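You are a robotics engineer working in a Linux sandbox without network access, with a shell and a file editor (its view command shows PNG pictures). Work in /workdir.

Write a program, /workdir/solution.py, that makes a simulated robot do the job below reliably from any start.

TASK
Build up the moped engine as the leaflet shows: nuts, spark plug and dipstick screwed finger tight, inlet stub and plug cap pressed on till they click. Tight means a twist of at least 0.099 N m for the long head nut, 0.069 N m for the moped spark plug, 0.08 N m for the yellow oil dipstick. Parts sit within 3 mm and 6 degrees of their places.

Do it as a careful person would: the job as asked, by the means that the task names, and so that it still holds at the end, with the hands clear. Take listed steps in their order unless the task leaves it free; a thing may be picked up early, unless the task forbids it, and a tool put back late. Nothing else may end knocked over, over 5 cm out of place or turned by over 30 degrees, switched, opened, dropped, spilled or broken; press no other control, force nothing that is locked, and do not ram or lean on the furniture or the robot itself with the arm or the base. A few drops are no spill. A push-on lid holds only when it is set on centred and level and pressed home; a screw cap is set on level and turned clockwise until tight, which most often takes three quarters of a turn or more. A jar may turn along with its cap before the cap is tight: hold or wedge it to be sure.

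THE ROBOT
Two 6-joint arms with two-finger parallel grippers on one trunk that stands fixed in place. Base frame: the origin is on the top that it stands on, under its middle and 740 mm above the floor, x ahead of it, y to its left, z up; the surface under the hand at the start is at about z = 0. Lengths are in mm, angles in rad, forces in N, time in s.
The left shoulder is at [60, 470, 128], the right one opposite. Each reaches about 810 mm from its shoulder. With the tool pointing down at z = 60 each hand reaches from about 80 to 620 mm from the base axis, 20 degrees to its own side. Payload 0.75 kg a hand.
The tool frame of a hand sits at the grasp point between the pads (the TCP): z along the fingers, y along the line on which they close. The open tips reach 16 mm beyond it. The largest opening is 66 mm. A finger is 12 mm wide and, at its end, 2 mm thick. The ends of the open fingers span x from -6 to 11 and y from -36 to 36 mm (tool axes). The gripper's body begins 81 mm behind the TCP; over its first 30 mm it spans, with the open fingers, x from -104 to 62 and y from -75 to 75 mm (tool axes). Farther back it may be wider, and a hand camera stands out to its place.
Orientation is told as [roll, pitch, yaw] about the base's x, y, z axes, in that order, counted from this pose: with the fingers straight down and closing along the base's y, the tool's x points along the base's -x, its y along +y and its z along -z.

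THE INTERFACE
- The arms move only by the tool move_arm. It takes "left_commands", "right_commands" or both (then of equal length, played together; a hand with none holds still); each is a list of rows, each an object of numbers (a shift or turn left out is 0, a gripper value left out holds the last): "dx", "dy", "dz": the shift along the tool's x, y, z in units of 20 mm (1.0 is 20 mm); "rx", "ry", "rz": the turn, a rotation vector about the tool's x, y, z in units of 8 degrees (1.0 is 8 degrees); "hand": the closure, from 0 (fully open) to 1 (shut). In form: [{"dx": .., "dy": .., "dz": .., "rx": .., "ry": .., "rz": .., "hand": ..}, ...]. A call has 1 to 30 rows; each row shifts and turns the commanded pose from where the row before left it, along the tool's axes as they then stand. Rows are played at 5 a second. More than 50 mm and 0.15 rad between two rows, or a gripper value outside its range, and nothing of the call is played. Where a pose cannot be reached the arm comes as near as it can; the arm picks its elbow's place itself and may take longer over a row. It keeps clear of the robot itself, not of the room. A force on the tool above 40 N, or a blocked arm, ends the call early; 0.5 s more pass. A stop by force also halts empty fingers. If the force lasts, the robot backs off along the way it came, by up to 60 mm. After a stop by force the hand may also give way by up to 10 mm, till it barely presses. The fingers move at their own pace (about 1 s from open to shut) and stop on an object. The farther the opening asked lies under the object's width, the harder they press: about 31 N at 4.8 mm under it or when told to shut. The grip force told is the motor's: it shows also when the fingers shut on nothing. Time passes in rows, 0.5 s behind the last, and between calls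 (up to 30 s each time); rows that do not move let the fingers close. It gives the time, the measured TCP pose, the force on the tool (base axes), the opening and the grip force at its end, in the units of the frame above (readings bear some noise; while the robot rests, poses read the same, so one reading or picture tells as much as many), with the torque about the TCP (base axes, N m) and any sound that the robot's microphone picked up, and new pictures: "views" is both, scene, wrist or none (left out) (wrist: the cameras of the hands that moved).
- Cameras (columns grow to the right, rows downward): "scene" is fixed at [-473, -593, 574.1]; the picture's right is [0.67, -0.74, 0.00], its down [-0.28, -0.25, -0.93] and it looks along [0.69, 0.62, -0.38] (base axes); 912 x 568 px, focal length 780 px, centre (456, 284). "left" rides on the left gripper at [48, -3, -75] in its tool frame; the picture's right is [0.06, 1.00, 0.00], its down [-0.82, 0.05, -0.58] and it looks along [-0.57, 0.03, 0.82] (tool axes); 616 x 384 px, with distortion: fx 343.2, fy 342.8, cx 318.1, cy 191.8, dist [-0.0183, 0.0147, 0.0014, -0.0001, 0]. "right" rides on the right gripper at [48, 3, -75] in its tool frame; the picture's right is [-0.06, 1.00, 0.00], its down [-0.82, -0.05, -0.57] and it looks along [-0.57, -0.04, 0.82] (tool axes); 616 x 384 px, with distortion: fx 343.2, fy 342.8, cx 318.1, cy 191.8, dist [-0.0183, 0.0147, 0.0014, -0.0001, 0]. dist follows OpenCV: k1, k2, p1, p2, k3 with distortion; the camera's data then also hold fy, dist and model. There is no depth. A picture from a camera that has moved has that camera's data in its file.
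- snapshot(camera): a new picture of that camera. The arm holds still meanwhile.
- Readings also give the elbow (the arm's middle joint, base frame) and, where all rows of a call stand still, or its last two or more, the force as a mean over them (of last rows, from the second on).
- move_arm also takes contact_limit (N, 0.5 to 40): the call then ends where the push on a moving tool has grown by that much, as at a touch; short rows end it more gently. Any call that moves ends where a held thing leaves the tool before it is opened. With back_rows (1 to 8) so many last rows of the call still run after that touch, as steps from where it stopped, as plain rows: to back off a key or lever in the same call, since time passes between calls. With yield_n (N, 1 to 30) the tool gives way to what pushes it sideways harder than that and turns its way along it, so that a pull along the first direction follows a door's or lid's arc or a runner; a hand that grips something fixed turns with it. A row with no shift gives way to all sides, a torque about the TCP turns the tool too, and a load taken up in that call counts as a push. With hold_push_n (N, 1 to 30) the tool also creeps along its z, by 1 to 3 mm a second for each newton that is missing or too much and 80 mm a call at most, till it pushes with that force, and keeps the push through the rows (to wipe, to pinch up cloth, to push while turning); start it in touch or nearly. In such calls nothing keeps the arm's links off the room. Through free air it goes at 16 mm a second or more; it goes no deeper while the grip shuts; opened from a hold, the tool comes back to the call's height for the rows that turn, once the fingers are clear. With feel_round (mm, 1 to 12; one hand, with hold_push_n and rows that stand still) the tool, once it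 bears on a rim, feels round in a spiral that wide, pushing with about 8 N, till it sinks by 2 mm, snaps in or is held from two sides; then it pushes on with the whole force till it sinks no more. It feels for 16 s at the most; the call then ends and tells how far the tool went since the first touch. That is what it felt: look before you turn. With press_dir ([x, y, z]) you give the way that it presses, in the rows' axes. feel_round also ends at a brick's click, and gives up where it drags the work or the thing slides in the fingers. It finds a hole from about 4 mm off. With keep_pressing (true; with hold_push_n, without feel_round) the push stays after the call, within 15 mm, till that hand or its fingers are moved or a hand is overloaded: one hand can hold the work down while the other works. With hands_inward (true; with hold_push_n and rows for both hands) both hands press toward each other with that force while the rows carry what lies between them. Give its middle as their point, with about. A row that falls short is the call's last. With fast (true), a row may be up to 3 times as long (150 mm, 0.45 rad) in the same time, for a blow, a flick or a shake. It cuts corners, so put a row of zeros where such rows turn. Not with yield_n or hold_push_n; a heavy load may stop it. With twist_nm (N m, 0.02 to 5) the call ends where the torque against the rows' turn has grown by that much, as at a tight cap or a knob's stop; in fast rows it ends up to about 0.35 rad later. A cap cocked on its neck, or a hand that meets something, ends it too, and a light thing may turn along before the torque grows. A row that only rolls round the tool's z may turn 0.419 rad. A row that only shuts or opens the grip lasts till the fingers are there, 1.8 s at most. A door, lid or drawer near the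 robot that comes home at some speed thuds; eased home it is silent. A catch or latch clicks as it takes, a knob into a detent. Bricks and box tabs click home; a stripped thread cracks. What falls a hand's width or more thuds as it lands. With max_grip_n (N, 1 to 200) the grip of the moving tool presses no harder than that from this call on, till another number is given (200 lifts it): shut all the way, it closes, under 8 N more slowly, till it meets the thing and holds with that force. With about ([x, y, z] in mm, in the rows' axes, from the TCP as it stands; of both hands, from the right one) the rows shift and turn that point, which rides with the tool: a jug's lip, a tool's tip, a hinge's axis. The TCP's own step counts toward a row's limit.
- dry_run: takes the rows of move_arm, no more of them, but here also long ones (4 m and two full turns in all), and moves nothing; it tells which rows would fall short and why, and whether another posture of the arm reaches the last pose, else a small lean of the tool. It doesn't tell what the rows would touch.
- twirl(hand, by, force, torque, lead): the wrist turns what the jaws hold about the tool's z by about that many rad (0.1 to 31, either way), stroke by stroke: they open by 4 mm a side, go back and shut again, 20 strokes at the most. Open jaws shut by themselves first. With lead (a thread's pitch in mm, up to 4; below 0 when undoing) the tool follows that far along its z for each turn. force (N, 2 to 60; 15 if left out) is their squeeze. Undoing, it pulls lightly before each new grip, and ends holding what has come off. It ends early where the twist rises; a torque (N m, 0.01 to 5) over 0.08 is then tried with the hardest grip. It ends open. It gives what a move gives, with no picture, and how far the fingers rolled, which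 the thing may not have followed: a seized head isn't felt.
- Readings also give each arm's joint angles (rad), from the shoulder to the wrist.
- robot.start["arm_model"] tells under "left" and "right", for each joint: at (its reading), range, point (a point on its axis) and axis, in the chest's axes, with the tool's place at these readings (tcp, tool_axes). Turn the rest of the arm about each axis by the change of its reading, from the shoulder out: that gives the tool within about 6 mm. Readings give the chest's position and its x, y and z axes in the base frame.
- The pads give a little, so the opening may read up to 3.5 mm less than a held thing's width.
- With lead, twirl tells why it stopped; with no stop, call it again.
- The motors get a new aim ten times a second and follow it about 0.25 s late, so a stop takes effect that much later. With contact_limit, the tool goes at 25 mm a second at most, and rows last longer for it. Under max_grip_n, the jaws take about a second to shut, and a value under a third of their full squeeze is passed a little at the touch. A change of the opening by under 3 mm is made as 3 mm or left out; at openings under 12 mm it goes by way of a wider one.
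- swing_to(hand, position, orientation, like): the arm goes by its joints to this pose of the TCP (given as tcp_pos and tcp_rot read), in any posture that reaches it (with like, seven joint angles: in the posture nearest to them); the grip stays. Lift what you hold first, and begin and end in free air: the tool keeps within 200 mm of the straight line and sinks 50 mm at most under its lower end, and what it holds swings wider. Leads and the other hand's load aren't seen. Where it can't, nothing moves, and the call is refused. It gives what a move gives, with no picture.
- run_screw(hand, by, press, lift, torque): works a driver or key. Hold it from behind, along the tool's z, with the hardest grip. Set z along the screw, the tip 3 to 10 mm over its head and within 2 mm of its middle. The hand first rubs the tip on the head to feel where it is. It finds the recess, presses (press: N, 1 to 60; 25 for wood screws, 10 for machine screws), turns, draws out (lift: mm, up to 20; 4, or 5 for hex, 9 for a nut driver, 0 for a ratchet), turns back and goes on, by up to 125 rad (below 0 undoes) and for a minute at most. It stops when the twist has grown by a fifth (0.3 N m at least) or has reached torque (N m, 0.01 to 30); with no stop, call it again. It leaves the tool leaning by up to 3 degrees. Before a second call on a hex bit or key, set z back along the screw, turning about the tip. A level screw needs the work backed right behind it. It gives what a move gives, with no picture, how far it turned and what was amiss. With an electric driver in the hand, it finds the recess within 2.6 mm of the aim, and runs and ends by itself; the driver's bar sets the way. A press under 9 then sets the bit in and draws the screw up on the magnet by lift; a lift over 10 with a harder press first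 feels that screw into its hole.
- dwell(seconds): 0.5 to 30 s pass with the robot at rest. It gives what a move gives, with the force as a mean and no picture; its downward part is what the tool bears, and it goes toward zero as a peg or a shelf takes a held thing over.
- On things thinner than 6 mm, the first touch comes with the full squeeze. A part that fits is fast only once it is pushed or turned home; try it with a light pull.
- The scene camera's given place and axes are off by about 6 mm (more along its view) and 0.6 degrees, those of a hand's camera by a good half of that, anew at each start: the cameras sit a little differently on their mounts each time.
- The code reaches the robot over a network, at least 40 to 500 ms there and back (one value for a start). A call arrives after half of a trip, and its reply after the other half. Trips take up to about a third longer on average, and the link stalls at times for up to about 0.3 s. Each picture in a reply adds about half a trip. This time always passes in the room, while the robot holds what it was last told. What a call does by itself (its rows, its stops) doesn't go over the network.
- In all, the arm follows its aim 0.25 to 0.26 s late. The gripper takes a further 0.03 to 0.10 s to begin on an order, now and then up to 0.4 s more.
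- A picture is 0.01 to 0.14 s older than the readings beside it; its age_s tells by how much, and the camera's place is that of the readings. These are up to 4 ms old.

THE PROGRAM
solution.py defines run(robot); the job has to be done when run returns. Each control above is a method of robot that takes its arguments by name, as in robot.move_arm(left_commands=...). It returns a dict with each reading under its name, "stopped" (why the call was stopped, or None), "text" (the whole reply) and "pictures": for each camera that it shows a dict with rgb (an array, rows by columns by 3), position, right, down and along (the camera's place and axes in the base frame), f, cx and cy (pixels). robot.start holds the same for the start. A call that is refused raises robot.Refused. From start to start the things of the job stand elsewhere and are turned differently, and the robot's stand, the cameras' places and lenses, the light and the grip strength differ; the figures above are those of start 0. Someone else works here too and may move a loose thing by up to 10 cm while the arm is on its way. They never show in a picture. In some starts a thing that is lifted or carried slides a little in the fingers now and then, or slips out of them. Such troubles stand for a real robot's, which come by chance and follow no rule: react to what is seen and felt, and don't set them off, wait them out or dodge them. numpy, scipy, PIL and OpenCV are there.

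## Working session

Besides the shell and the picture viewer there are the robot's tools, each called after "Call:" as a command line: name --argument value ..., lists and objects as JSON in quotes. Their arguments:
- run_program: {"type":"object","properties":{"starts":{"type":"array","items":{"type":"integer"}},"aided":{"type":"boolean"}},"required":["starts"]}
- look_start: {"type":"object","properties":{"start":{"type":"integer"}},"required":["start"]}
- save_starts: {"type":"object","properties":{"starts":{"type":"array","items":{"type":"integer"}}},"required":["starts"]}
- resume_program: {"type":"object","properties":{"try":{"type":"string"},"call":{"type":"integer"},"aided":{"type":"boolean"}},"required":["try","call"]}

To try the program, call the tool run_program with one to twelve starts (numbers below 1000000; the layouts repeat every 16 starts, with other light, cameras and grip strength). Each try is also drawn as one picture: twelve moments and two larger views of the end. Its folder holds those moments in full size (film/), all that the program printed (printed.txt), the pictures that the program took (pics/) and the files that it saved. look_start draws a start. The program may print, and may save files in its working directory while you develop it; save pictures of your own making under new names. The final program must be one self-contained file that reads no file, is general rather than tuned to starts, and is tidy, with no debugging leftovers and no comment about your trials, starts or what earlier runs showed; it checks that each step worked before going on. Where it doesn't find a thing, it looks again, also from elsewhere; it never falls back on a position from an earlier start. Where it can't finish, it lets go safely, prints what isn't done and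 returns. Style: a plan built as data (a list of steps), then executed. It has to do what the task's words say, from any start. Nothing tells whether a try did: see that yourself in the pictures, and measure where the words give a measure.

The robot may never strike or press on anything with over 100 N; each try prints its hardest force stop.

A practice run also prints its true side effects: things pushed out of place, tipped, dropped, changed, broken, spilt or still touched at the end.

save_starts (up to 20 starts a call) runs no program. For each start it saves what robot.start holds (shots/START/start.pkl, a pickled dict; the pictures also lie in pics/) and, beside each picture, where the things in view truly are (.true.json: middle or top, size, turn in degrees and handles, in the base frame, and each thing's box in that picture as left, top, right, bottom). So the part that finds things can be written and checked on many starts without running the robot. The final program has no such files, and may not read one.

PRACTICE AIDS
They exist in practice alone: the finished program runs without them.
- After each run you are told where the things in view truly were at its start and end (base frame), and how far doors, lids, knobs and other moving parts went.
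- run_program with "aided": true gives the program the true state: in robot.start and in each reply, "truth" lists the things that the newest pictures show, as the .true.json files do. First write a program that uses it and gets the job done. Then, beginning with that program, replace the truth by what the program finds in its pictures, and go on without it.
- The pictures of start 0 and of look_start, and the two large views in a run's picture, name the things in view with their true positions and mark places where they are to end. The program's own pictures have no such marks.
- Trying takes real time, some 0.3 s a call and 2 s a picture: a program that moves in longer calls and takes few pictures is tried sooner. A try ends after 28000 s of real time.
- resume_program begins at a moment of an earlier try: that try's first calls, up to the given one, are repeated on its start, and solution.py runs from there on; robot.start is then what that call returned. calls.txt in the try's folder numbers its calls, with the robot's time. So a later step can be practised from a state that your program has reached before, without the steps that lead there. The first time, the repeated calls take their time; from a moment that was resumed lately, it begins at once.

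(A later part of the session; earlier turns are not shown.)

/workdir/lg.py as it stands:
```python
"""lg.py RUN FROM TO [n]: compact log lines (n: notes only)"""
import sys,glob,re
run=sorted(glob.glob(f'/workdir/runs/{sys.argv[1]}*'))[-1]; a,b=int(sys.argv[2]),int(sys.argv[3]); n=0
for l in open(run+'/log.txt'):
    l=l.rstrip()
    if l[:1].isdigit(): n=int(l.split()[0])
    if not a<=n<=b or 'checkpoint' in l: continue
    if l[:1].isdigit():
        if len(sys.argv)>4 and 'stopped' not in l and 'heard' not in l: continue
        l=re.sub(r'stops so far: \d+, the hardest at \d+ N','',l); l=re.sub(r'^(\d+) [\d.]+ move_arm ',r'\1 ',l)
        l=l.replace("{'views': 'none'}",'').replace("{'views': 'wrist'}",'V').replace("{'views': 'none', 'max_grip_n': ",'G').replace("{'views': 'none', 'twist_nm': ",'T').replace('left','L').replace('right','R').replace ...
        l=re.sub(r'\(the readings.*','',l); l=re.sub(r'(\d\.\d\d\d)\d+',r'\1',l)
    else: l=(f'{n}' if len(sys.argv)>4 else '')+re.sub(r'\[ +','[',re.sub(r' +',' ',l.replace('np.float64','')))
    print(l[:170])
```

View /tmp/m.png

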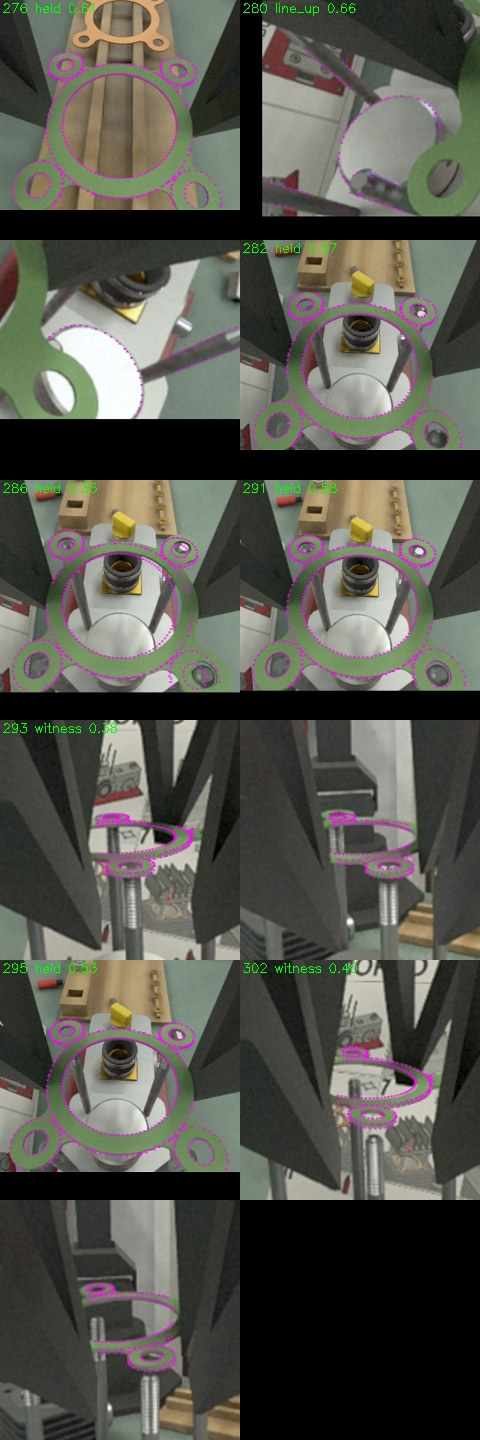

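```bash
cd /workdir && for r in 035_start8 035_start11 035_start14 035_start15 033_start1 033_start4 033_start5 033_start6; do echo == $r; n=$(grep -n "brought green" runs/$r/ck/list.txt | head -1 | cut -d: -f2 | cut -d' ' -f1); python3 lg.py $r $((n-2)) $((n+17)) | cut -c1-170 | grep -v "^[0-9]* R " | head -22; done
```

```text
== 035_start8
313 L 4  [237.7 428.2 38.2] [-0.4 -0.3 1.6] [-0.02 0.03 -0.04] 65.9 0.1  head pan tilt: [0.059 1.103] stops so far: 1
314 L 2 G6} [237.3 428.5 37.2] [1.5 -0.4 3.3] [-0.03 0.06 0.01] 61.8 3.6  head pan tilt: [0.059 1.103] stops so far: 1
315 L 8 V [237.7 429.1 71.7] [0.4 0.6 -1.6] [0.02 -0.05 0.02] 61.8 4.0  head pan tilt: [0.059 1.103] stops so far: 1
 # held moved [0. -0.6 -0.4] [0.3 -0.4 0.3] off plan [0.6 -0.6 -0.2] [0.3 -0.4 0.3] q0.60
317 L 30 V [210.6 94.8 237.6] [1.3 -4.4 1.5] [0.05 0.01 0.0] 61.4 5.6  head pan tilt: [0.059 1.103] stops so far: 1
319 L 21 V [268.4 176.7 239.7] [0.4 -2.3 0.7] [0.05 0.01 0.05] 61.4 5.6  head pan tilt: [0.059 1.103] stops so far: 1
 # fit line_up moved [-0.7 -0.3 0.7] [0.2 -0.1 -0. ] q0.65 n1104
321 L 20 V [294.9 95.3 230.2] [2.4 -4.0 1.7] [0.04 0.04 -0.04] 61.4 5.7  head pan tilt: [0.059 1.103] stops so far: 1
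 # held moved [-0.2 -0. 0.5] [0. -0. -2.6] off plan [0.4 -0.6 0.3] [0.3 -0.5 -2.3] q0.36
 # witness [348, 283] sees [0.7 0.9 0.4] [1.1 0.7 -0.2] off plan [1.1 0.3 0.7] [1.4 0.3 -2.5] q0.32
328 L 3  [294.5 96.4 225.5] [-1.4 1.4 -0.1] [-0.02 0.03 0.03] 61.4 5.9  head pan tilt: [0.059 1.103] stops so far: 1
329 L 2  [296.1 95.3 225.0] [-0.2 -0.3 0.5] [-0.01 -0.03 0.03] 61.4 6.0  head pan tilt: [0.059 1.103] stops so far: 1
330 L 7 V [296.3 96.2 221.2] [1.8 -4.7 4.9] [0.05 0.03 -0.03] 61.4 5.5  head pan tilt: [0.059 1.103] stops so far: 1
 # held moved [-0.8 0.4 -0.4] [-0.4 -0. 1.4] off plan [-0.4 -0.2 -0.1] [-0.1 -0.5 -0.8] q0.29
== 035_start11
342 L 3  [297.3 395.5 38.0] [-0.4 -1.2 1.4] [0.03 0.04 0.04] 66.0 0.1
343 L 2 G6} [297.7 394.9 36.9] [1.4 -1.3 2.0] [0.0 0.09 0.03] 61.8 4.3
344 L 7 V [298.9 394.2 70.0] [0.4 -1.4 -1.9] [0.0 -0.04 -0.01] 61.8 4.7
 # held moved [-0.1 -0.2 -0.1] [-0.4 -0.4 0.4] off plan [1.7 -0.2 -0.5] [-0.4 -0.1 0.4] q0.59
346 L 16 V [360.4 145.9 255.2] [-2.3 3.2 -1.7] [-0.05 -0.01 0.04] 61.8 4.5
348 L 11 V [202.1 93.1 241.9] [1.5 -3.3 1.4] [0.04 -0.01 0.04] 61.8 4.5
 # fit line_up moved [-0.2 -0.3 -0. ] [0. -0. -0.] q0.70 n760
350 L 9 V [290.8 96.0 231.2] [-3.0 2.8 -1.2] [0.0 -0.03 0.06] 61.8 4.2
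 # held moved [-0. 0. 0.] [-0. 0.1 -0. ] off plan [1.7 -0.2 -0.5] [-0.4 -0. 0.4] q0.56
351 L 2  [289.7 95.1 226.7] [2.5 -3.6 1.0] [0.03 0.04 -0.04] 61.8 4.4
352 L 7 V [290.1 95.7 214.9] [1.3 -2.3 1.0] [0.04 0.02 0.05] 61.8 4.6
 # held moved [-0. 0.1 0.3] [0.5 -1.5 0. ] off plan [1.7 -0.1 -0.2] [0.2 -1.6 0.4] q0.45
 # entered [0.1 0.5 -9.7]
353 L 8  [290.4 94.3 138.6] [-1.5 2.7 11.6] [-0.32 0.28 -0.14] 61.8 4.0
354 L 2  [290.4 94.3 138.7] [0.6 0.2 1.2] [0.02 0.07 -0.02] 61.8 4.3
355 L 2 G200} [290.4 94.3 138.7] [0.8 -1.8 0.9] [-0.04 0.01 -0.04] 65.8 0.0
356 L 6  [288.2 91.9 222.6] [-1.3 2.6 -2.7] [-0.02 -0.05 0.03] 65.8 0.1
358 L 19 V [274.9 127.4 200.6] [0.4 -1.2 1.4] [0.05 -0.01 0.01] 65.8 0.0
360 L 28 V [292.3 104.0 264.9] [-2.4 3.5 -3.7] [-0.02 -0.05 -0.03] 65.8 0.1
 # fit look_for moved [0.7 0.2 -1.2] [-0.2 -0.6 0. ] q0.62 n1264
 # fit look_for moved [0.7 0.2 -4.4] [0.5 -0.5 -0. ] q0.62 n1362
 # fit look_for moved [0.5 0.2 -6.3] [-2.5 0.2 -0.1] q0.57 n1688
== 035_start14
366 L 3  [259.5 546.6 37.6] [0.8 -0.5 1.6] [-0.02 0.01 0.03] 65.9 0.0
367 L 2 G6} [259.3 546.7 36.7] [1.8 -0.3 2.6] [0.01 0.02 0.02] 61.6 4.3
368 L 7 V [259.3 547.2 70.6] [0.3 0.4 -1.8] [0.01 -0.01 -0.01] 61.6 4.2
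 # held moved [0.2 0.2 -0.4] [-0. -0.5 0.1] off plan [0. 0.2 -0.4] [-0. -0.6 0.1] q0.59
370 L 26 V [214.5 207.3 252.4] [0.6 -2.2 1.7] [0.05 0.01 -0.03] 61.6 4.1
372 L 11 V [365.5 254.4 266.5] [-2.0 1.3 -1.8] [0.0 -0.03 0.0] 61.6 3.6
 # fit line_up moved [0. -1. -0.3] [0.2 -0. -0.1] q0.69 n807
374 L 11 V [295.8 205.5 231.0] [2.5 -2.5 1.0] [0.05 -0.01 0.03] 61.6 3.4
 # held moved [-0. 0. 0.] [-0. 0.1 0. ] off plan [-0. 0.2 -0.3] [-0. -0.5 0.1] q0.57
375 L 3  [297.0 206.1 226.5] [-0.1 -0.2 1.6] [0.07 0.02 0.07] 61.6 4.4
376 L 7 V [297.7 205.7 213.5] [0.6 0.2 2.3] [0.01 0.01 0.08] 61.6 4.3
 # held moved [-0.6 -0.3 0.2] [0.1 0.1 -0.5] off plan [-0.6 -0.1 -0.1] [0.1 -0.3 -0.4] q0.21
 # held moved [0.7 0.3 -0.7] [-0.1 14.4 0.9] off plan [0.1 0.2 -0.8] [0. 14. 0.4] q0.50
 # witness [280, 223] sees [0.3 -0.4 -0.6] [-0.3 14.7 0.8] off plan [-0.3 -0.5 -0.7] [-0.2 14.4 0.4] q0.48 ADOPTED
 # enter TROUBLE the green base gasket does not go in
 # Trouble: the green base gasket does not go in.
383 L 3  [297.0 205.6 227.2] [3.3 -1.4 -2.8] [-0.02 -0.09 -0.04] 61.6 4.5
384 snapshot {'camera': 'L'}
 # held moved [0.3 0. 0.4] [-0.1 -0.1 -0.2] off plan [0.4 0.2 -0.4] [-0.1 13.9 0.2] q0.19
== 035_start15
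290 L 3  [296.8 490.2 35.8] [0.9 -0.1 0.7] [-0.01 0.03 0.02] 66.0 0.0
291 L 2 G6} [295.7 490.1 34.3] [0.6 0.9 2.2] [0.02 0.06 -0.02] 61.8 4.8
292 L 7 V [295.8 490.8 67.4] [-0.4 -1.2 -1.5] [0.03 -0.04 0.05] 61.8 4.8
 # held moved [0. 0.5 -0. ] [-0.2 -0.4 -0.1] off plan [-0.2 0.5 -2.3] [-0.2 -0.6 -0.1] q0.61
294 L 14 V [329.1 238.4 236.0] [-2.4 2.9 -2.4] [0.0 -0.04 -0.07] 61.8 4.7
296 L 13 V [272.9 76.3 264.2] [-1.6 4.4 -3.4] [0.02 -0.03 -0.04] 61.8 4.7
 # fit line_up moved [0. -0. -0.4] [0.1 0. -0.2] q0.61 n745
298 L 22 V [301.8 157.9 227.2] [2.2 -2.7 0.4] [0.05 0.03 0.02] 61.8 4.7
 # held moved [-0. 0. 0.] [0.2 0. 0.1] off plan [-0.2 0.6 -2.2] [0.1 -0.6 0. ] q0.60
299 L 2  [302.1 158.1 223.0] [0.8 -2.1 1.6] [0.07 0.03 0.03] 61.8 3.8
300 L 7 V [301.8 157.7 211.2] [3.7 -4.0 0.7] [0.02 0.02 -0.05] 61.8 4.7
 # held moved [0. -0.1 0.2] [-0. -0.6 -1. ] off plan [-0.2 0.5 -2.1] [0. -1.2 -1. ] q0.29
 # held moved [-0.2 0.1 -0.4] [0.1 -9.2 0.7] off plan [-0.3 0.5 -2.5] [0.3 -10.4 -0.3] q0.58
 # witness [220, 219] sees [0.1 -0.2 -1.6] [-0. -7.9 0.6] off plan [-0. 0.2 -3.7] [0.1 -9.2 -0.4] q0.36 ADOPTED
 # enter TROUBLE the green base gasket does not go in
 # Trouble: the green base gasket does not go in.
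307 L 3  [301.4 158.8 226.1] [-1.3 1.4 -1.9] [0.0 -0.01 -0.03] 61.8 4.4
308 snapshot {'camera': 'L'}
 # held moved [-0.5 0. 0.1] [0.1 -3. 0.1] off plan [-0.9 0.6 -2.4] [0.4 -13.4 -0.2] q0.61
== 033_start1
188 L 3  [351.8 431.1 37.5] [-0.1 0.6 0.4] [0.05 0.0 -0.04] 65.8 0.0
189 L 2 G6} [352.7 431.4 37.1] [-0.2 0.2 4.4] [0.03 0.08 0.03] 61.6 7.1
190 L 7 V [351.4 431.1 70.9] [-0.2 -0.1 -2.4] [-0.02 0.01 -0.04] 61.6 7.1
 # held moved [0.1 0.1 0.3] [0.2 -0.4 -0.1] off plan [1.6 0.1 -0.3] [0.2 -0.1 -0.1] q0.59
191 L 16 V [359.2 144.4 254.7] [-3.3 4.4 -2.5] [-0.01 -0.04 0.04] 61.6 6.6
192 L 11 V [201.9 95.0 256.1] [1.2 -3.7 1.8] [0.0 0.04 0.02] 61.6 6.5
 # fit line_up moved [-0.2 -0.5 -0. ] [0.1 0. -0.2] q0.68 n785
193 L 9 V [286.4 95.4 233.3] [-2.0 3.6 -1.1] [-0.03 -0.02 0.06] 61.6 6.8
 # held moved [-0. 0. 0.] [-0. 0.1 -0. ] off plan [1.6 0.1 -0.3] [0.1 -0.1 -0.1] q0.59
194 L 2  [288.3 94.1 233.0] [1.1 -2.0 1.6] [0.0 0.06 0.02] 61.6 6.6
195 L 7 V [288.6 94.3 215.5] [2.8 -4.3 1.4] [0.03 0.0 -0.01] 61.6 6.3
 # held moved [0.2 0.1 -0.4] [-0.2 0.2 -0.1] off plan [1.8 0.2 -0.7] [-0.1 0.2 -0.2] q0.54
 # entered [0.5 0.6 -10.8]
196 L 8  [288.0 94.4 137.1] [0.0 -1.6 1.5] [0.03 -0.03 0.04] 61.6 6.3
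197 L 2  [288.6 95.0 136.2] [1.2 -2.9 -0.5] [0.03 -0.01 0.03] 61.6 6.9
198 L 2 G200} [288.6 94.9 136.2] [1.6 -3.1 0.2] [0.02 0.02 0.03] 66.1 0.1
199 L 6  [288.5 99.7 221.7] [-1.5 2.7 -2.0] [-0.03 0.01 0.0] 66.1 0.1
200 L 14 V [287.6 93.0 259.2] [-2.0 4.8 -2.1] [-0.06 -0.05 0.05] 66.1 0.1
201 L 30 V [224.6 104.9 247.7] [0.8 -4.6 2.1] [0.02 0.01 -0.04] 66.1 0.1
 # fit best_fit moved [-0.3 0.6 -1.1] [0.5 0.3 0.2] q0.68 n1256
 # fit best_fit moved [-0.3 0.5 -4.3] [0.6 0.4 0.2] q0.67 n1443
 # fit best_fit moved [-0.4 0.6 -7.1] [0.3 -0.3 0.2] q0.64 n1624
== 033_start4
254 L 3  [349.2 412.4 36.9] [0.1 0.4 0.0] [0.03 0.03 0.0] 65.8 0.0
255 L 2 G6} [348.2 412.8 36.2] [-0.8 1.3 1.9] [-0.03 -0.07 -0.03] 61.4 7.9
256 L 7 V [348.0 411.9 69.1] [0.5 -0.5 -1.2] [-0.01 0.01 0.01] 61.4 8.6
 # held moved [0.8 -0.9 0.1] [0.1 -0.5 -0.2] off plan [-0.7 -0.9 -1.7] [0.1 -0.7 -0.2] q0.59
257 L 14 V [318.7 179.2 253.9] [-2.4 2.1 -1.0] [-0.04 0.01 -0.07] 61.4 8.2
258 L 18 V [375.8 100.9 255.7] [-3.7 5.0 -2.4] [-0.06 -0.02 0.04] 61.4 8.7
 # fit line_up moved [0.7 0.7 -0.1] [0.1 0.1 -0.3] q0.69 n708
259 L 10 V [291.4 101.7 231.6] [3.5 -4.0 1.7] [0.05 0.04 0.02] 61.4 8.0
 # held moved [-0.1 0.1 0.1] [0. 0.1 0. ] off plan [-0.8 -0.9 -1.6] [0.1 -0.6 -0.1] q0.57
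260 L 3  [289.8 101.4 228.6] [2.3 -3.4 0.4] [0.03 0.01 -0.07] 61.4 7.6
261 L 2  [289.3 100.9 225.5] [3.3 -3.7 0.0] [0.04 0.0 -0.04] 61.4 7.2
262 L 7 V [289.3 100.6 213.5] [0.4 -1.4 1.5] [0.06 0.01 0.07] 61.4 7.4
 # held moved [0.1 -0. -0.1] [0. 3. -0.] off plan [-0.7 -0.9 -1.7] [0.1 2.3 -0.2] q0.52
 # entered [0.5 0.1 -9.6]
263 L 9  [290.4 100.7 135.6] [-0.2 -0.3 0.8] [0.04 0.01 0.04] 61.4 8.4
264 L 2  [290.5 101.2 135.2] [0.3 -2.0 -0.7] [0.0 0.03 -0.03] 61.4 8.1
265 L 2 G200} [290.2 101.2 135.3] [0.6 -1.1 -0.2] [0.01 -0.04 -0.01] 65.9 0.0
266 L 6  [289.9 106.6 221.4] [-0.7 0.8 -1.9] [-0.04 0.0 -0.06] 65.9 0.2
267 L 13 V [292.7 95.9 253.1] [2.3 -4.7 1.9] [0.03 0.0 -0.02] 65.9 0.1
268 L 25 V [280.7 132.3 193.3] [-0.4 -0.3 1.3] [0.01 0.0 -0.02] 65.9 0.1
 # fit best_fit moved [0.1 0.2 -0.4] [0.7 0.4 0.6] q0.61 n1534
 # fit best_fit moved [0.1 0.3 -3.8] [0.6 0.4 0.6] q0.60 n1592
== 033_start5
235 L 3  [398.8 405.5 36.5] [0.1 0.1 2.0] [-0.02 0.05 0.0] 65.5 0.1
236 L 2 G6} [398.3 406.3 35.9] [-0.4 0.3 2.3] [0.02 -0.14 -0.02] 61.6 6.0
237 L 7 V [397.7 407.1 68.5] [0.0 0.0 -2.3] [0.0 -0.08 0.01] 61.6 6.3
 # held moved [0.8 -0.4 0. ] [0.1 -0.5 0.5] off plan [-0. -0.4 -0.6] [0.1 -0.7 0.5] q0.59
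238 L 25 V [366.8 103.1 255.4] [0.8 0.4 1.7] [0.03 -0.05 -0.05] 61.6 6.0
239 L 11 V [214.5 149.1 253.3] [1.8 -2.7 1.2] [0.0 0.02 -0.03] 61.6 6.1
 # fit line_up moved [-0.3 -0.5 -0.7] [0. -0.1 -0.1] q0.69 n729
240 L 9 V [297.1 149.0 227.3] [-0.9 2.6 -2.2] [0.02 0.0 0.01] 61.6 6.5
 # held moved [-0.1 0. 0. ] [0.1 0.1 -0. ] off plan [-0.1 -0.3 -0.6] [0.2 -0.5 0.5] q0.57
241 L 2  [296.7 149.3 226.5] [1.9 -3.3 1.4] [0.07 0.01 -0.01] 61.6 5.7
242 L 7 V [297.1 149.5 213.9] [0.4 -2.1 1.4] [0.04 0.06 -0.02] 61.6 6.6
 # held moved [-0.5 0.2 -0.3] [-0.2 1.3 -0.1] off plan [-0.6 -0.2 -0.9] [0. 0.8 0.4] q0.28
 # witness [220, 221] sees [-0. -0.1 1.4] [0. 1.4 0.4] off plan [-0.6 -0.3 0.5] [0.1 2.2 0.8] q0.46
 # entered [0.6 0.1 -9. ]
246 L 8  [295.9 147.8 134.6] [-0.1 -1.1 1.7] [0.04 0.01 0.02] 61.2 6.0
247 L 2  [295.9 147.8 134.3] [0.1 -1.2 -0.9] [-0.04 -0.02 -0.02] 61.2 6.1
248 L 2 G200} [295.4 147.7 134.3] [-1.1 0.9 -0.9] [-0.01 -0.05 0.0] 66.1 0.0
249 L 6  [296.6 151.9 221.7] [-0.4 -1.4 -1.3] [-0.04 -0.05 0.03] 66.1 0.1
250 L 20 V [301.9 152.3 263.7] [-1.2 2.7 -1.4] [-0.01 -0.04 0.0] 66.1 0.0
251 L 28 V [315.8 178.7 196.9] [-0.7 -0.4 1.4] [-0.02 0.09 0.03] 66.1 0.0
 # fit best_fit moved [-0. 1.7 -0.8] [-0.2 0.6 0.2] q0.64 n1273
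 # fit best_fit moved [0. 1.7 -4.2] [-0.2 0.6 0.2] q0.64 n1276
== 033_start6
212 L 3  [263.3 397.4 37.0] [0.7 -0.3 0.9] [0.01 0.06 0.04] 65.5 0.1
213 L 2 G6} [263.0 397.0 36.5] [2.0 -0.1 4.3] [0.07 0.04 0.01] 61.6 5.0
214 L 7 V [261.5 397.0 71.2] [-0.9 0.2 -2.0] [0.01 -0.07 -0.02] 61.6 4.7
 # held moved [0.2 -0.9 0.3] [-0. -0.5 -0.3] off plan [-1.9 -0.9 0.1] [-0. -0.9 -0.3] q0.59
215 L 28 V [212.1 104.0 253.4] [0.6 -4.8 1.9] [0.11 0.02 0.02] 61.6 5.3
216 L 18 V [267.8 185.9 243.0] [2.4 -2.8 1.0] [0.01 0.06 0.04] 61.6 4.7
 # fit line_up moved [-0.5 0.1 -0.2] [0.2 -0.1 0.1] q0.63 n899
217 L 20 V [297.0 105.2 231.2] [2.2 -4.1 1.3] [0.06 -0.01 -0.05] 61.6 5.0
 # held moved [-0. 0. 0.] [0.1 0.1 0.1] off plan [-1.9 -0.9 0.2] [0. -0.8 -0.2] q0.56
218 L 3  [296.1 106.3 226.6] [2.5 -3.7 1.3] [0.05 0.01 -0.01] 61.6 5.2
219 L 2  [295.5 105.0 227.5] [3.2 -3.8 0.5] [0.05 -0.03 -0.01] 61.6 5.3
220 L 7 V [296.6 105.2 215.6] [0.4 -0.5 1.8] [0.07 0.01 -0.03] 61.6 5.2
 # held moved [0.2 -0. -0.5] [0.1 -1.5 1. ] off plan [-1.7 -0.9 -0.3] [0.2 -2.4 0.8] q0.34
 # held moved [0.8 -0.1 -4.4] [-0.1 -16. -0.9] off plan [-0.9 -1. -4.7] [-0. -18.3 -0.1] q0.32
 # witness [220, 281] sees [-0.7 0.2 -3. ] [-0.4 -16.5 0.2] off plan [-2.5 -0.7 -3.3] [-0.3 -18.9 1. ] q0.53 ADOPTED
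 # entered [-1.2 0.3 -6.5]
225 L 9  [296.6 102.1 136.5] [-2.3 8.0 4.8] [-0.91 0.18 -0.21] 61.6 5.5
226 L 2  [296.6 102.2 136.6] [-1.2 2.2 -1.5] [-0.06 -0.06 0.0] 61.6 5.0
227 L 2 G200} [296.3 102.4 136.9] [-2.5 3.0 -1.3] [-0.03 -0.07 0.01] 66.0 0.0
228 L 7  [296.9 77.1 221.2] [-3.1 5.5 -2.7] [-0.07 -0.05 0.04] 66.0 0.1
229 L 10 V [296.0 99.6 258.5] [1.8 -4.3 1.1] [0.04 0.02 0.05] 66.0 0.2
230 L 30 V [236.7 109.1 244.8] [1.5 -1.8 1.4] [-0.04 0.03 -0.03] 66.0 0.2
```

```bash
cd /workdir && cat src/30_arm.py; diff src_bak_ctx9/85_mount.py src/85_mount.py | head -80
```

```text
# -------------------------------------------------------------------- arms

WIDEST = 66.0
TIP = 16.0
PAD = 3.3
TICK = 1.5e-3
WANDER, WANDER_LENGTH = np.repeat([1.0, 3.5e-3], 3), 20.0


class Trouble(Exception):
    """Something did not work out; the step at hand may be tried again."""


def read_pose(reply, hand):
    R = Rotation.from_euler("xyz", reply[hand + "_tcp_rot"]).as_matrix()
    return pose(reply[hand + "_tcp_pos"], R) @ DOWN


def camera_pose(picture):
    return frame(picture["position"], picture["along"], np.asarray(picture["right"]))


def joints_near(hand, T, q):
    """Joint angles for T that lie next to q."""
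    q = q.copy()
    for _ in range(5):
        J, error = jacobian(hand, q), gap(forward(hand, q), T)
        J[3:] *= 200
        error[3:] *= 200
        q += np.linalg.solve(J.T @ J + 4 * np.eye(6), J.T @ error)
    return q


class Lag:
    """A Kalman filter for how far the joints stay behind their aims.

    Its state is each joint's sag and friction, and a wander of the whole aim that changes as the aim travels.
    """

    def __init__(self, hand):
        self.hand = hand
        self.value = np.r_[0, -14, -9, 0, 0, 0, 5, 11, 9, 3.5, 3, 4, np.zeros(6)] * 1e-3
        self.doubt = np.diag(np.r_[[3e-3] * 6, [1.5e-3] * 6, WANDER] ** 2)

    @property
    def friction(self):
        return self.value[6:12]

    def terms(self, q, way):
        """The shoulder's sag grows with the arm's reach."""
        reach = UPPER_ARM[0] * np.cos(q[1]) + UPPER_ARM[2] * np.sin(q[1]) + FOREARM * np.sin(q[1] + q[2])
        return np.c_[np.diag([1, (reach - 110) / 240, 1, 1, 1, 1]), np.diag(way * np.ones(6)), -inv(jacobian(self.hand, q))]

    def lead(self, q, way=0):
        return self.terms(q, way) @ self.value

    def travel(self, distance):
        keep = np.r_[np.ones(12), np.full(6, np.exp(-distance / WANDER_LENGTH))]
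        drift = np.array([0.3, 1, 1, 0.3, 0.3, 0.3] + [0.1] * 6) * 1e-4
        self.value *= keep
        self.doubt *= np.outer(keep, keep)
        self.doubt += np.diag(np.r_[drift ** 2 * distance, WANDER ** 2 * (1 - keep[12:] ** 2)])

    def learn(self, q, ahead, moved):
        """Takes note that the joints have moved so far, to q, and that their aims lie so far ahead."""
        strain = (ahead - self.lead(q)) / self.friction
        slid = (np.abs(strain) > 1) | (np.abs(moved) > 0.7 * TICK) & (strain * np.sign(moved) > 0.2)
        slid &= np.abs(ahead - self.lead(q)) < 0.04
        H = self.terms(q, np.sign(strain))[slid]
        gain = self.doubt @ H.T @ inv(H @ self.doubt @ H.T + np.eye(len(H)) * TICK ** 2)
        self.value += gain @ (ahead[slid] - H @ self.value)
        self.value[6:12] = np.clip(self.friction, 1.5e-3, 16e-3)
        self.doubt -= gain @ H @ self.doubt


class Arm:
    """One arm. All poses given to it are true ones; it allows for its joints' offsets, sag and friction."""

    def __init__(self, robot, hand, team):
        self.robot, self.hand, self.team = robot, hand, team
        self.offsets, self.base, self.lag = np.zeros(6), np.eye(4), Lag(hand)
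        self.opening, self.view, self.gains = WIDEST, None, np.ones(3, np.float32)
        self.load = self.grip = self.grasped = self.held = None
        self.burden, self.match, self.span, self.heard = 0.0, 0.0, 0.0, ""
        self.read(robot.start)
        self.aim = read_pose(robot.start, hand)
        self.mount = self.told_mount = inv(self.aim) @ camera_pose(robot.start["pictures"][hand])
        self.home = tool_at((270, 400 * SIDE[hand], 290))

    @property
    def other(self):
        return next(arm for arm in self.team.values() if arm is not self)

    def tool_for(self, q):
        return self.base @ forward(self.hand, q + self.offsets)

    @property
    def tool(self):
        return self.tool_for(self.q)

    def joints(self, T, slack=0.0):
        """The joint readings that put the tool at T; None if it is out of reach, or the forearm would meet the stand."""
        q, (x, y, z) = inverse(self.hand, inv(self.base) @ T), apply(T, -Z * HAND)
        if q is None or y * SIDE[self.hand] < 90 and x < 106 - z / 3 - 100 * slack:
            return None
        q = q - self.offsets
        return q if (q > JOINT_LOW - slack).all() and (q < JOINT_HIGH + slack).all() else None

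    def read(self, reply):
        q = np.array(reply[self.hand + "_joint angles"])[[0, 1, 3, 4, 5, 6]]
        q[[0, 3, 5]] *= -SIDE[self.hand]
        self.q = joints_near(self.hand, read_pose(reply, self.hand), q)
        self.width = reply[self.hand + "_gripper_width"]
        self.wrench = np.r_[reply[self.hand + "_ft_force"], reply[self.hand + "_wrist_torque"]]
        if self.load:
            self.load.T = self.tool @ self.held

    def call(self, name, **arguments):
        try:
            reply = getattr(self.robot, name)(**arguments)
        except self.robot.Refused as refusal:
            raise Trouble(f"the robot refused: {refusal}") from None
        if name not in ("snapshot", "dry_run"):
            for arm in self.team.values():
                arm.read(reply)
        self.heard += f" {reply.get('heard', '')}".rstrip()
        picture = reply.get("pictures", {}).get(self.hand)
        if picture is not None:
            self.q = joints_near(self.hand, camera_pose(picture) @ inv(self.told_mount), self.q)
            self.view = View(self, picture)
        return reply

    def preview(self, T):
        """The view that the camera would have with the tool at T, but for its picture."""
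        view = copy(self.view)
        view.q, view.width = self.joints(T), round(self.opening)
        view.place()
        return view

    def look(self):
        self.call("snapshot", camera=self.hand)
        return self.view

    def commands(self, steps):
        """The robot's rows for steps, each a change of pose in the tool's axes."""
        rows = [(*step[:3, 3] / 20, *log(step[:3, :3]) / (8 * DEG), 1 - self.opening / WIDEST) for step in steps]
        return {self.hand + "_commands": [dict(zip(("dx", "dy", "dz", "rx", "ry", "rz", "hand"), map(float, row))) for row in rows]}

    def rows(self, steps, look=False, **options):
        """Plays steps, and raises Trouble if the arm or its load does not follow."""
        self.lag.travel(sum(norm(step[:3, 3]) + 100 * norm(log(step[:3, :3])) for step in steps))
        for i in range(0, len(steps), 30):
            views = "wrist" if look and i + 30 >= len(steps) else "none"
            reply = self.call("move_arm", **self.commands(steps[i:i + 30]), views=views, **options)
            why, part = reply["stopped"] or "short of its aim" * ("out of reach" in reply["text"]), self.load
            if why:
                self.anchor()
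            if part and ("left the tool" in why or self.width < 1.5):
                self.release()
                part.lost = True
                raise Trouble(f"the {part.kind.name} slipped out of the fingers")
            if part and self.width < self.span - 5:
                self.span = self.width
                raise Trouble(f"the {part.kind.name} has slid in the fingers")
            if why and not ("twist_nm" in options and "torque" in why):
                raise Trouble(f"the {self.hand} arm was {why}")
        return reply

    def play(self, aims, look=False, free=False, **options):
        """Runs through joint aims, one a row; free tells that the tool touches nothing."""
        steps, before = [], self.q
        for q in aims:
            start, way = self.aim, gap(self.aim, forward(self.hand, q))
            n = int(max(norm(way[:3]) / 48, norm(way[3:]) / 0.148)) + 1
            for t in np.arange(1, n + 1) / n:
                T = nudge(start, way * t)
                steps.append(inv(self.aim) @ T)
                self.aim = T
        reply = self.rows(steps, look, **options)
        if free:
            self.lag.learn(self.q, aims[-1] - self.q - self.give(self.q, Z * self.burden), self.q - before)
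        return reply

    def give(self, q, force):
        """How far the joints' aims must lie beyond q for the tool to exert this force."""
        return jacobian(self.hand, q)[:3].T @ force / 1000 / STIFFNESS

    def aim_for(self, q, way=0):
        return q + self.lag.lead(q, way) + self.give(q, Z * self.burden)

    def anchor(self, T=None):
        """Makes the commanded pose a known one again: T as the readings tell it, else where the arm is."""
        T = forward(self.hand, self.aim_for(self.q)) if T is None else T
        angles = Rotation.from_matrix(T[:3, :3] @ DOWN[:3, :3]).as_euler("xyz")
        try:
            self.call("swing_to", hand=self.hand, position=T[:3, 3].tolist(), orientation=angles.tolist())
        except Trouble:
            T = forward(self.hand, self.q)
        self.aim = T
        self.lag.travel(WANDER_LENGTH)

    def between(self, A, B, shares):
        """Poses on the way from A to B: the tool goes straight and turns as the joints would turn it."""
        qa, qb = (inverse(self.hand, inv(self.base) @ T) for T in (A, B))
        if qa is None or qb is None:
            raise Trouble("a pose is out of reach")
        return [pose(A[:3, 3] + (B[:3, 3] - A[:3, 3]) * t, (self.base @ forward(self.hand, qa + (qb - qa) * t))[:3, :3])
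                for t in shares]

    def length(self, A, B):
        """The length of that way in mm, with turns counted in."""
        qa, qb = (inverse(self.hand, inv(self.base) @ T) for T in (A, B))
        if qa is None or qb is None:
            return np.inf
        turned = max(norm(gap(A, B)[3:]), abs(qb[5] - qa[5]) - abs(qb[0] - qa[0]), *np.abs(qb - qa)[1:5])
        return max(norm(B[:3, 3] - A[:3, 3]), 300 * turned)

    def can_pass(self, stops):
        """Asks the robot whether it would follow the way through these stops."""
        shares = np.linspace(0, 1, 30 // len(stops) + 1)[1:]
        way = [self.joints(T, 0.5) for A, B in zip([self.tool] + stops, stops) for T in self.between(A, B, shares)]
        aims = [self.aim] + [forward(self.hand, self.aim_for(q)) for q in way if q is not None]
        return "short" not in self.call("dry_run", **self.commands(inv(A) @ B for A, B in zip(aims, aims[1:])))["text"]

    def go(self, *stops, look=False, pace=1.0, push=None, free=True):
        """Goes through the stops in straight lines, easing in and out of each.

        push is a force that the tool is to exert at the end; free tells that it touches nothing.
        """
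        aims, start, q, lag = [], self.tool, self.q, self.lag
        for stop in stops:
            length = min(self.length(start, stop), 3000)
            t = np.linspace(0, 1, int(max(length / 33, np.sqrt(length) / 2.2) / pace) + 2)[1:]
            goals = [inverse(self.hand, inv(self.base) @ T) for T in self.between(start, stop, t * t * (3 - 2 * t))]
            if any(goal is None for goal in goals):
                raise Trouble("the way is out of reach")
            goals = np.array(goals) - self.offsets
            steps = np.diff(np.r_[[q], goals], axis=0)
            moves = np.abs(steps).sum(0) > TICK
            lag.value[12:] *= np.exp(-length / WANDER_LENGTH)
            aims += [self.aim_for(goal, np.sign(step) * moves) for goal, step in zip(goals, steps)]
            start, q = stop, goals[-1]
        if push is not None:
            aims += [aims[-1] + self.give(q, push) * share for share in (0.33, 0.67, 1)]
        return self.play(aims + aims[-1:] * (4 if look else 1), look, free and push is None)

    def miss(self, T):
        """The gap to pose T of the tool's nose: the underside of its load, or else its fingertips."""
        nose = pose(self.held[:3, 3] if self.load else Z * TIP)
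        return gap(self.tool @ nose, T @ nose)

    def inch(self, T, look=False, free=True):
        """One small correction toward T. Turning a joint back costs accuracy, so others stand in where they can."""
        weights, q = np.array([1, 1, 0.25, 30, 30, 30]), self.q
        J = jacobian(self.hand, q + self.offsets)
        J[:3] += np.cross(J[3:].T, self.tool[:3, :3] @ (self.held[:3, 3] if self.load else Z * TIP)).T
        aim, error, options = joints_near(self.hand, self.aim, q), self.miss(T) * weights, []
        middle, levers = self.aim_for(q), norm(J[:3], axis=0) + 100
        for used in product((0, 1), repeat=6):
            A = J * weights[:, None] * used
            change = np.linalg.solve(A.T @ A + 100 * np.eye(6), A.T @ error)
            aims = np.where(used, middle + change + np.sign(change) * self.lag.friction, aim)
            options.append((norm(A @ change - error) ** 2 + 0.05 * norm((aims - aim) * levers), used, aims))
        return self.play([min(options)[2]] * 2, look, free)

    def settle(self, T, within=0.9, tries=3):
        """Corrects the tool's pose until its nose is that near to where it should be."""
        for _ in range(tries):
            if norm(self.miss(T) * (1, 1, 0.2, 20, 20, 20)) < within:
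                break
            self.inch(T)

    def roll(self, angle, advance=0.0, off=0.0, **options):
        """Turns the hand clockwise, as it looks, about a line so far off its axis, while it advances along that."""
        count = int(abs(angle) / 0.41) + 1
        step = shift(off, 0, advance / count) @ turn(Z, angle / count) @ shift(-off)
        self.aim = self.aim @ np.linalg.matrix_power(step, count)
        return self.rows([step] * count, **options)

    def set_fingers(self, opening, force=200, look=False):
        self.opening = float(np.clip(opening, 0, WIDEST))
        return self.rows([np.eye(4)] * 2, look, max_grip_n=force)

    def hold(self, part, grip, held):
        """Takes note that the fingers hold a part, with the pose held in the tool's frame."""
        self.load, self.grip, self.burden, self.match = part, grip, HOLDS[part.kind].weight, 0.0
        self.held, self.grasped, self.span = held, held, self.width
        part.T = self.tool @ held

    def release(self):
        self.load, self.burden = None, 0.0
35a36,41
> def sunk(step, part):
>     """How far the whole underside of the part lies below the mouth of its guide."""
>     corners = step.kind.shape.corners
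>     return step.entry - apply(inv(part.seat) @ part.T, corners[corners[:, 2] < 0.5])[:, 2].max()
> 
> 
49c55
<     part.seat, part.fitter, part.fast, arm.heard = seat, arm, step.fixing == "lay", ""
---
>     part.seat, part.fitter, part.fast, arm.heard, held = seat, arm, False, "", arm.held
56,57c62,63
<         if height_over(seat, arm) < step.entry - 3.5:
<             part.guided = True
---
>         part.guided = sunk(step, part) > 3.3
>         if part.guided:
58a65,66
>         if not step.kind.small and differs(arm, held, 4, 4 * DEG):
>             break
157,160c165,166
<     def best_fit(starts, spread):
<         fits = [fit(kind.shape, T, views, spread, 6.0, screens) for T in starts]
<         T, quality, _ = max(fits, key=lambda result: (result[1] - 0.2) * np.sqrt(result[2]))
<         return T, quality * (1 if kind.colour == "grey" else 0.25 + 0.75 * colour_share(kind, T, views, screens))
---
>     def look_for(starts, spread):
>         return best_fit(kind, [fit(kind.shape, T, views, spread, 6.0, screens) for T in starts], views, screens)
163c169
<     T, merit = best_fit((seated @ shift(z=z) @ turn(Z, spin) for z in (0, 3.5, 7) for spin in turns), (1.5, 1.5, 2, 0.04, 0.04, 0.2))
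---
>     T, merit = look_for((seated @ shift(z=z) @ turn(Z, spin) for z in (0, 3.5, 7) for spin in turns), (1.5, 1.5, 2, 0.04, 0.04, 0.2))
168c174,175
<     leans = [np.eye(4)] + [turn(heading(k * np.pi / 3), 0.27) for k in range(6 * (kind.small or kind.height < 4))]
---
>     tilts = (0.22, 0.45) if kind.height < 4 else (0.27,) * kind.small
>     leans = [np.eye(4)] + [turn(heading(k * np.pi / 4), tilt) for k in range(8) for tilt in tilts]
170c177
<     T, merit = best_fit(starts, (2, 2, 3, 0.15, 0.15, 0.3))
---
>     T, merit = look_for(starts, (2, 2, 3, 0.15, 0.15, 0.3))
177c184
<     return norm(off[:2]) < 4 and off[2] < step.entry and angle_between(part.T[:3, 2], Z) < (30 if step.kind.height < 4 else 10) * DEG
---
>     return norm(off[:2]) < 4 and sunk(step, part) > 0 and angle_between(part.T[:3, 2], Z) < (30 if step.kind.height < 4 else 10) * DEG
185c192
<         part.guided, part.fast = on_guide(step, part), step.fixing == "lay"
---
>         part.guided, part.fast = on_guide(step, part), False
190c197
<     if not part.fast:
---
>     if step.fixing in FIXINGS and not part.fast:
```

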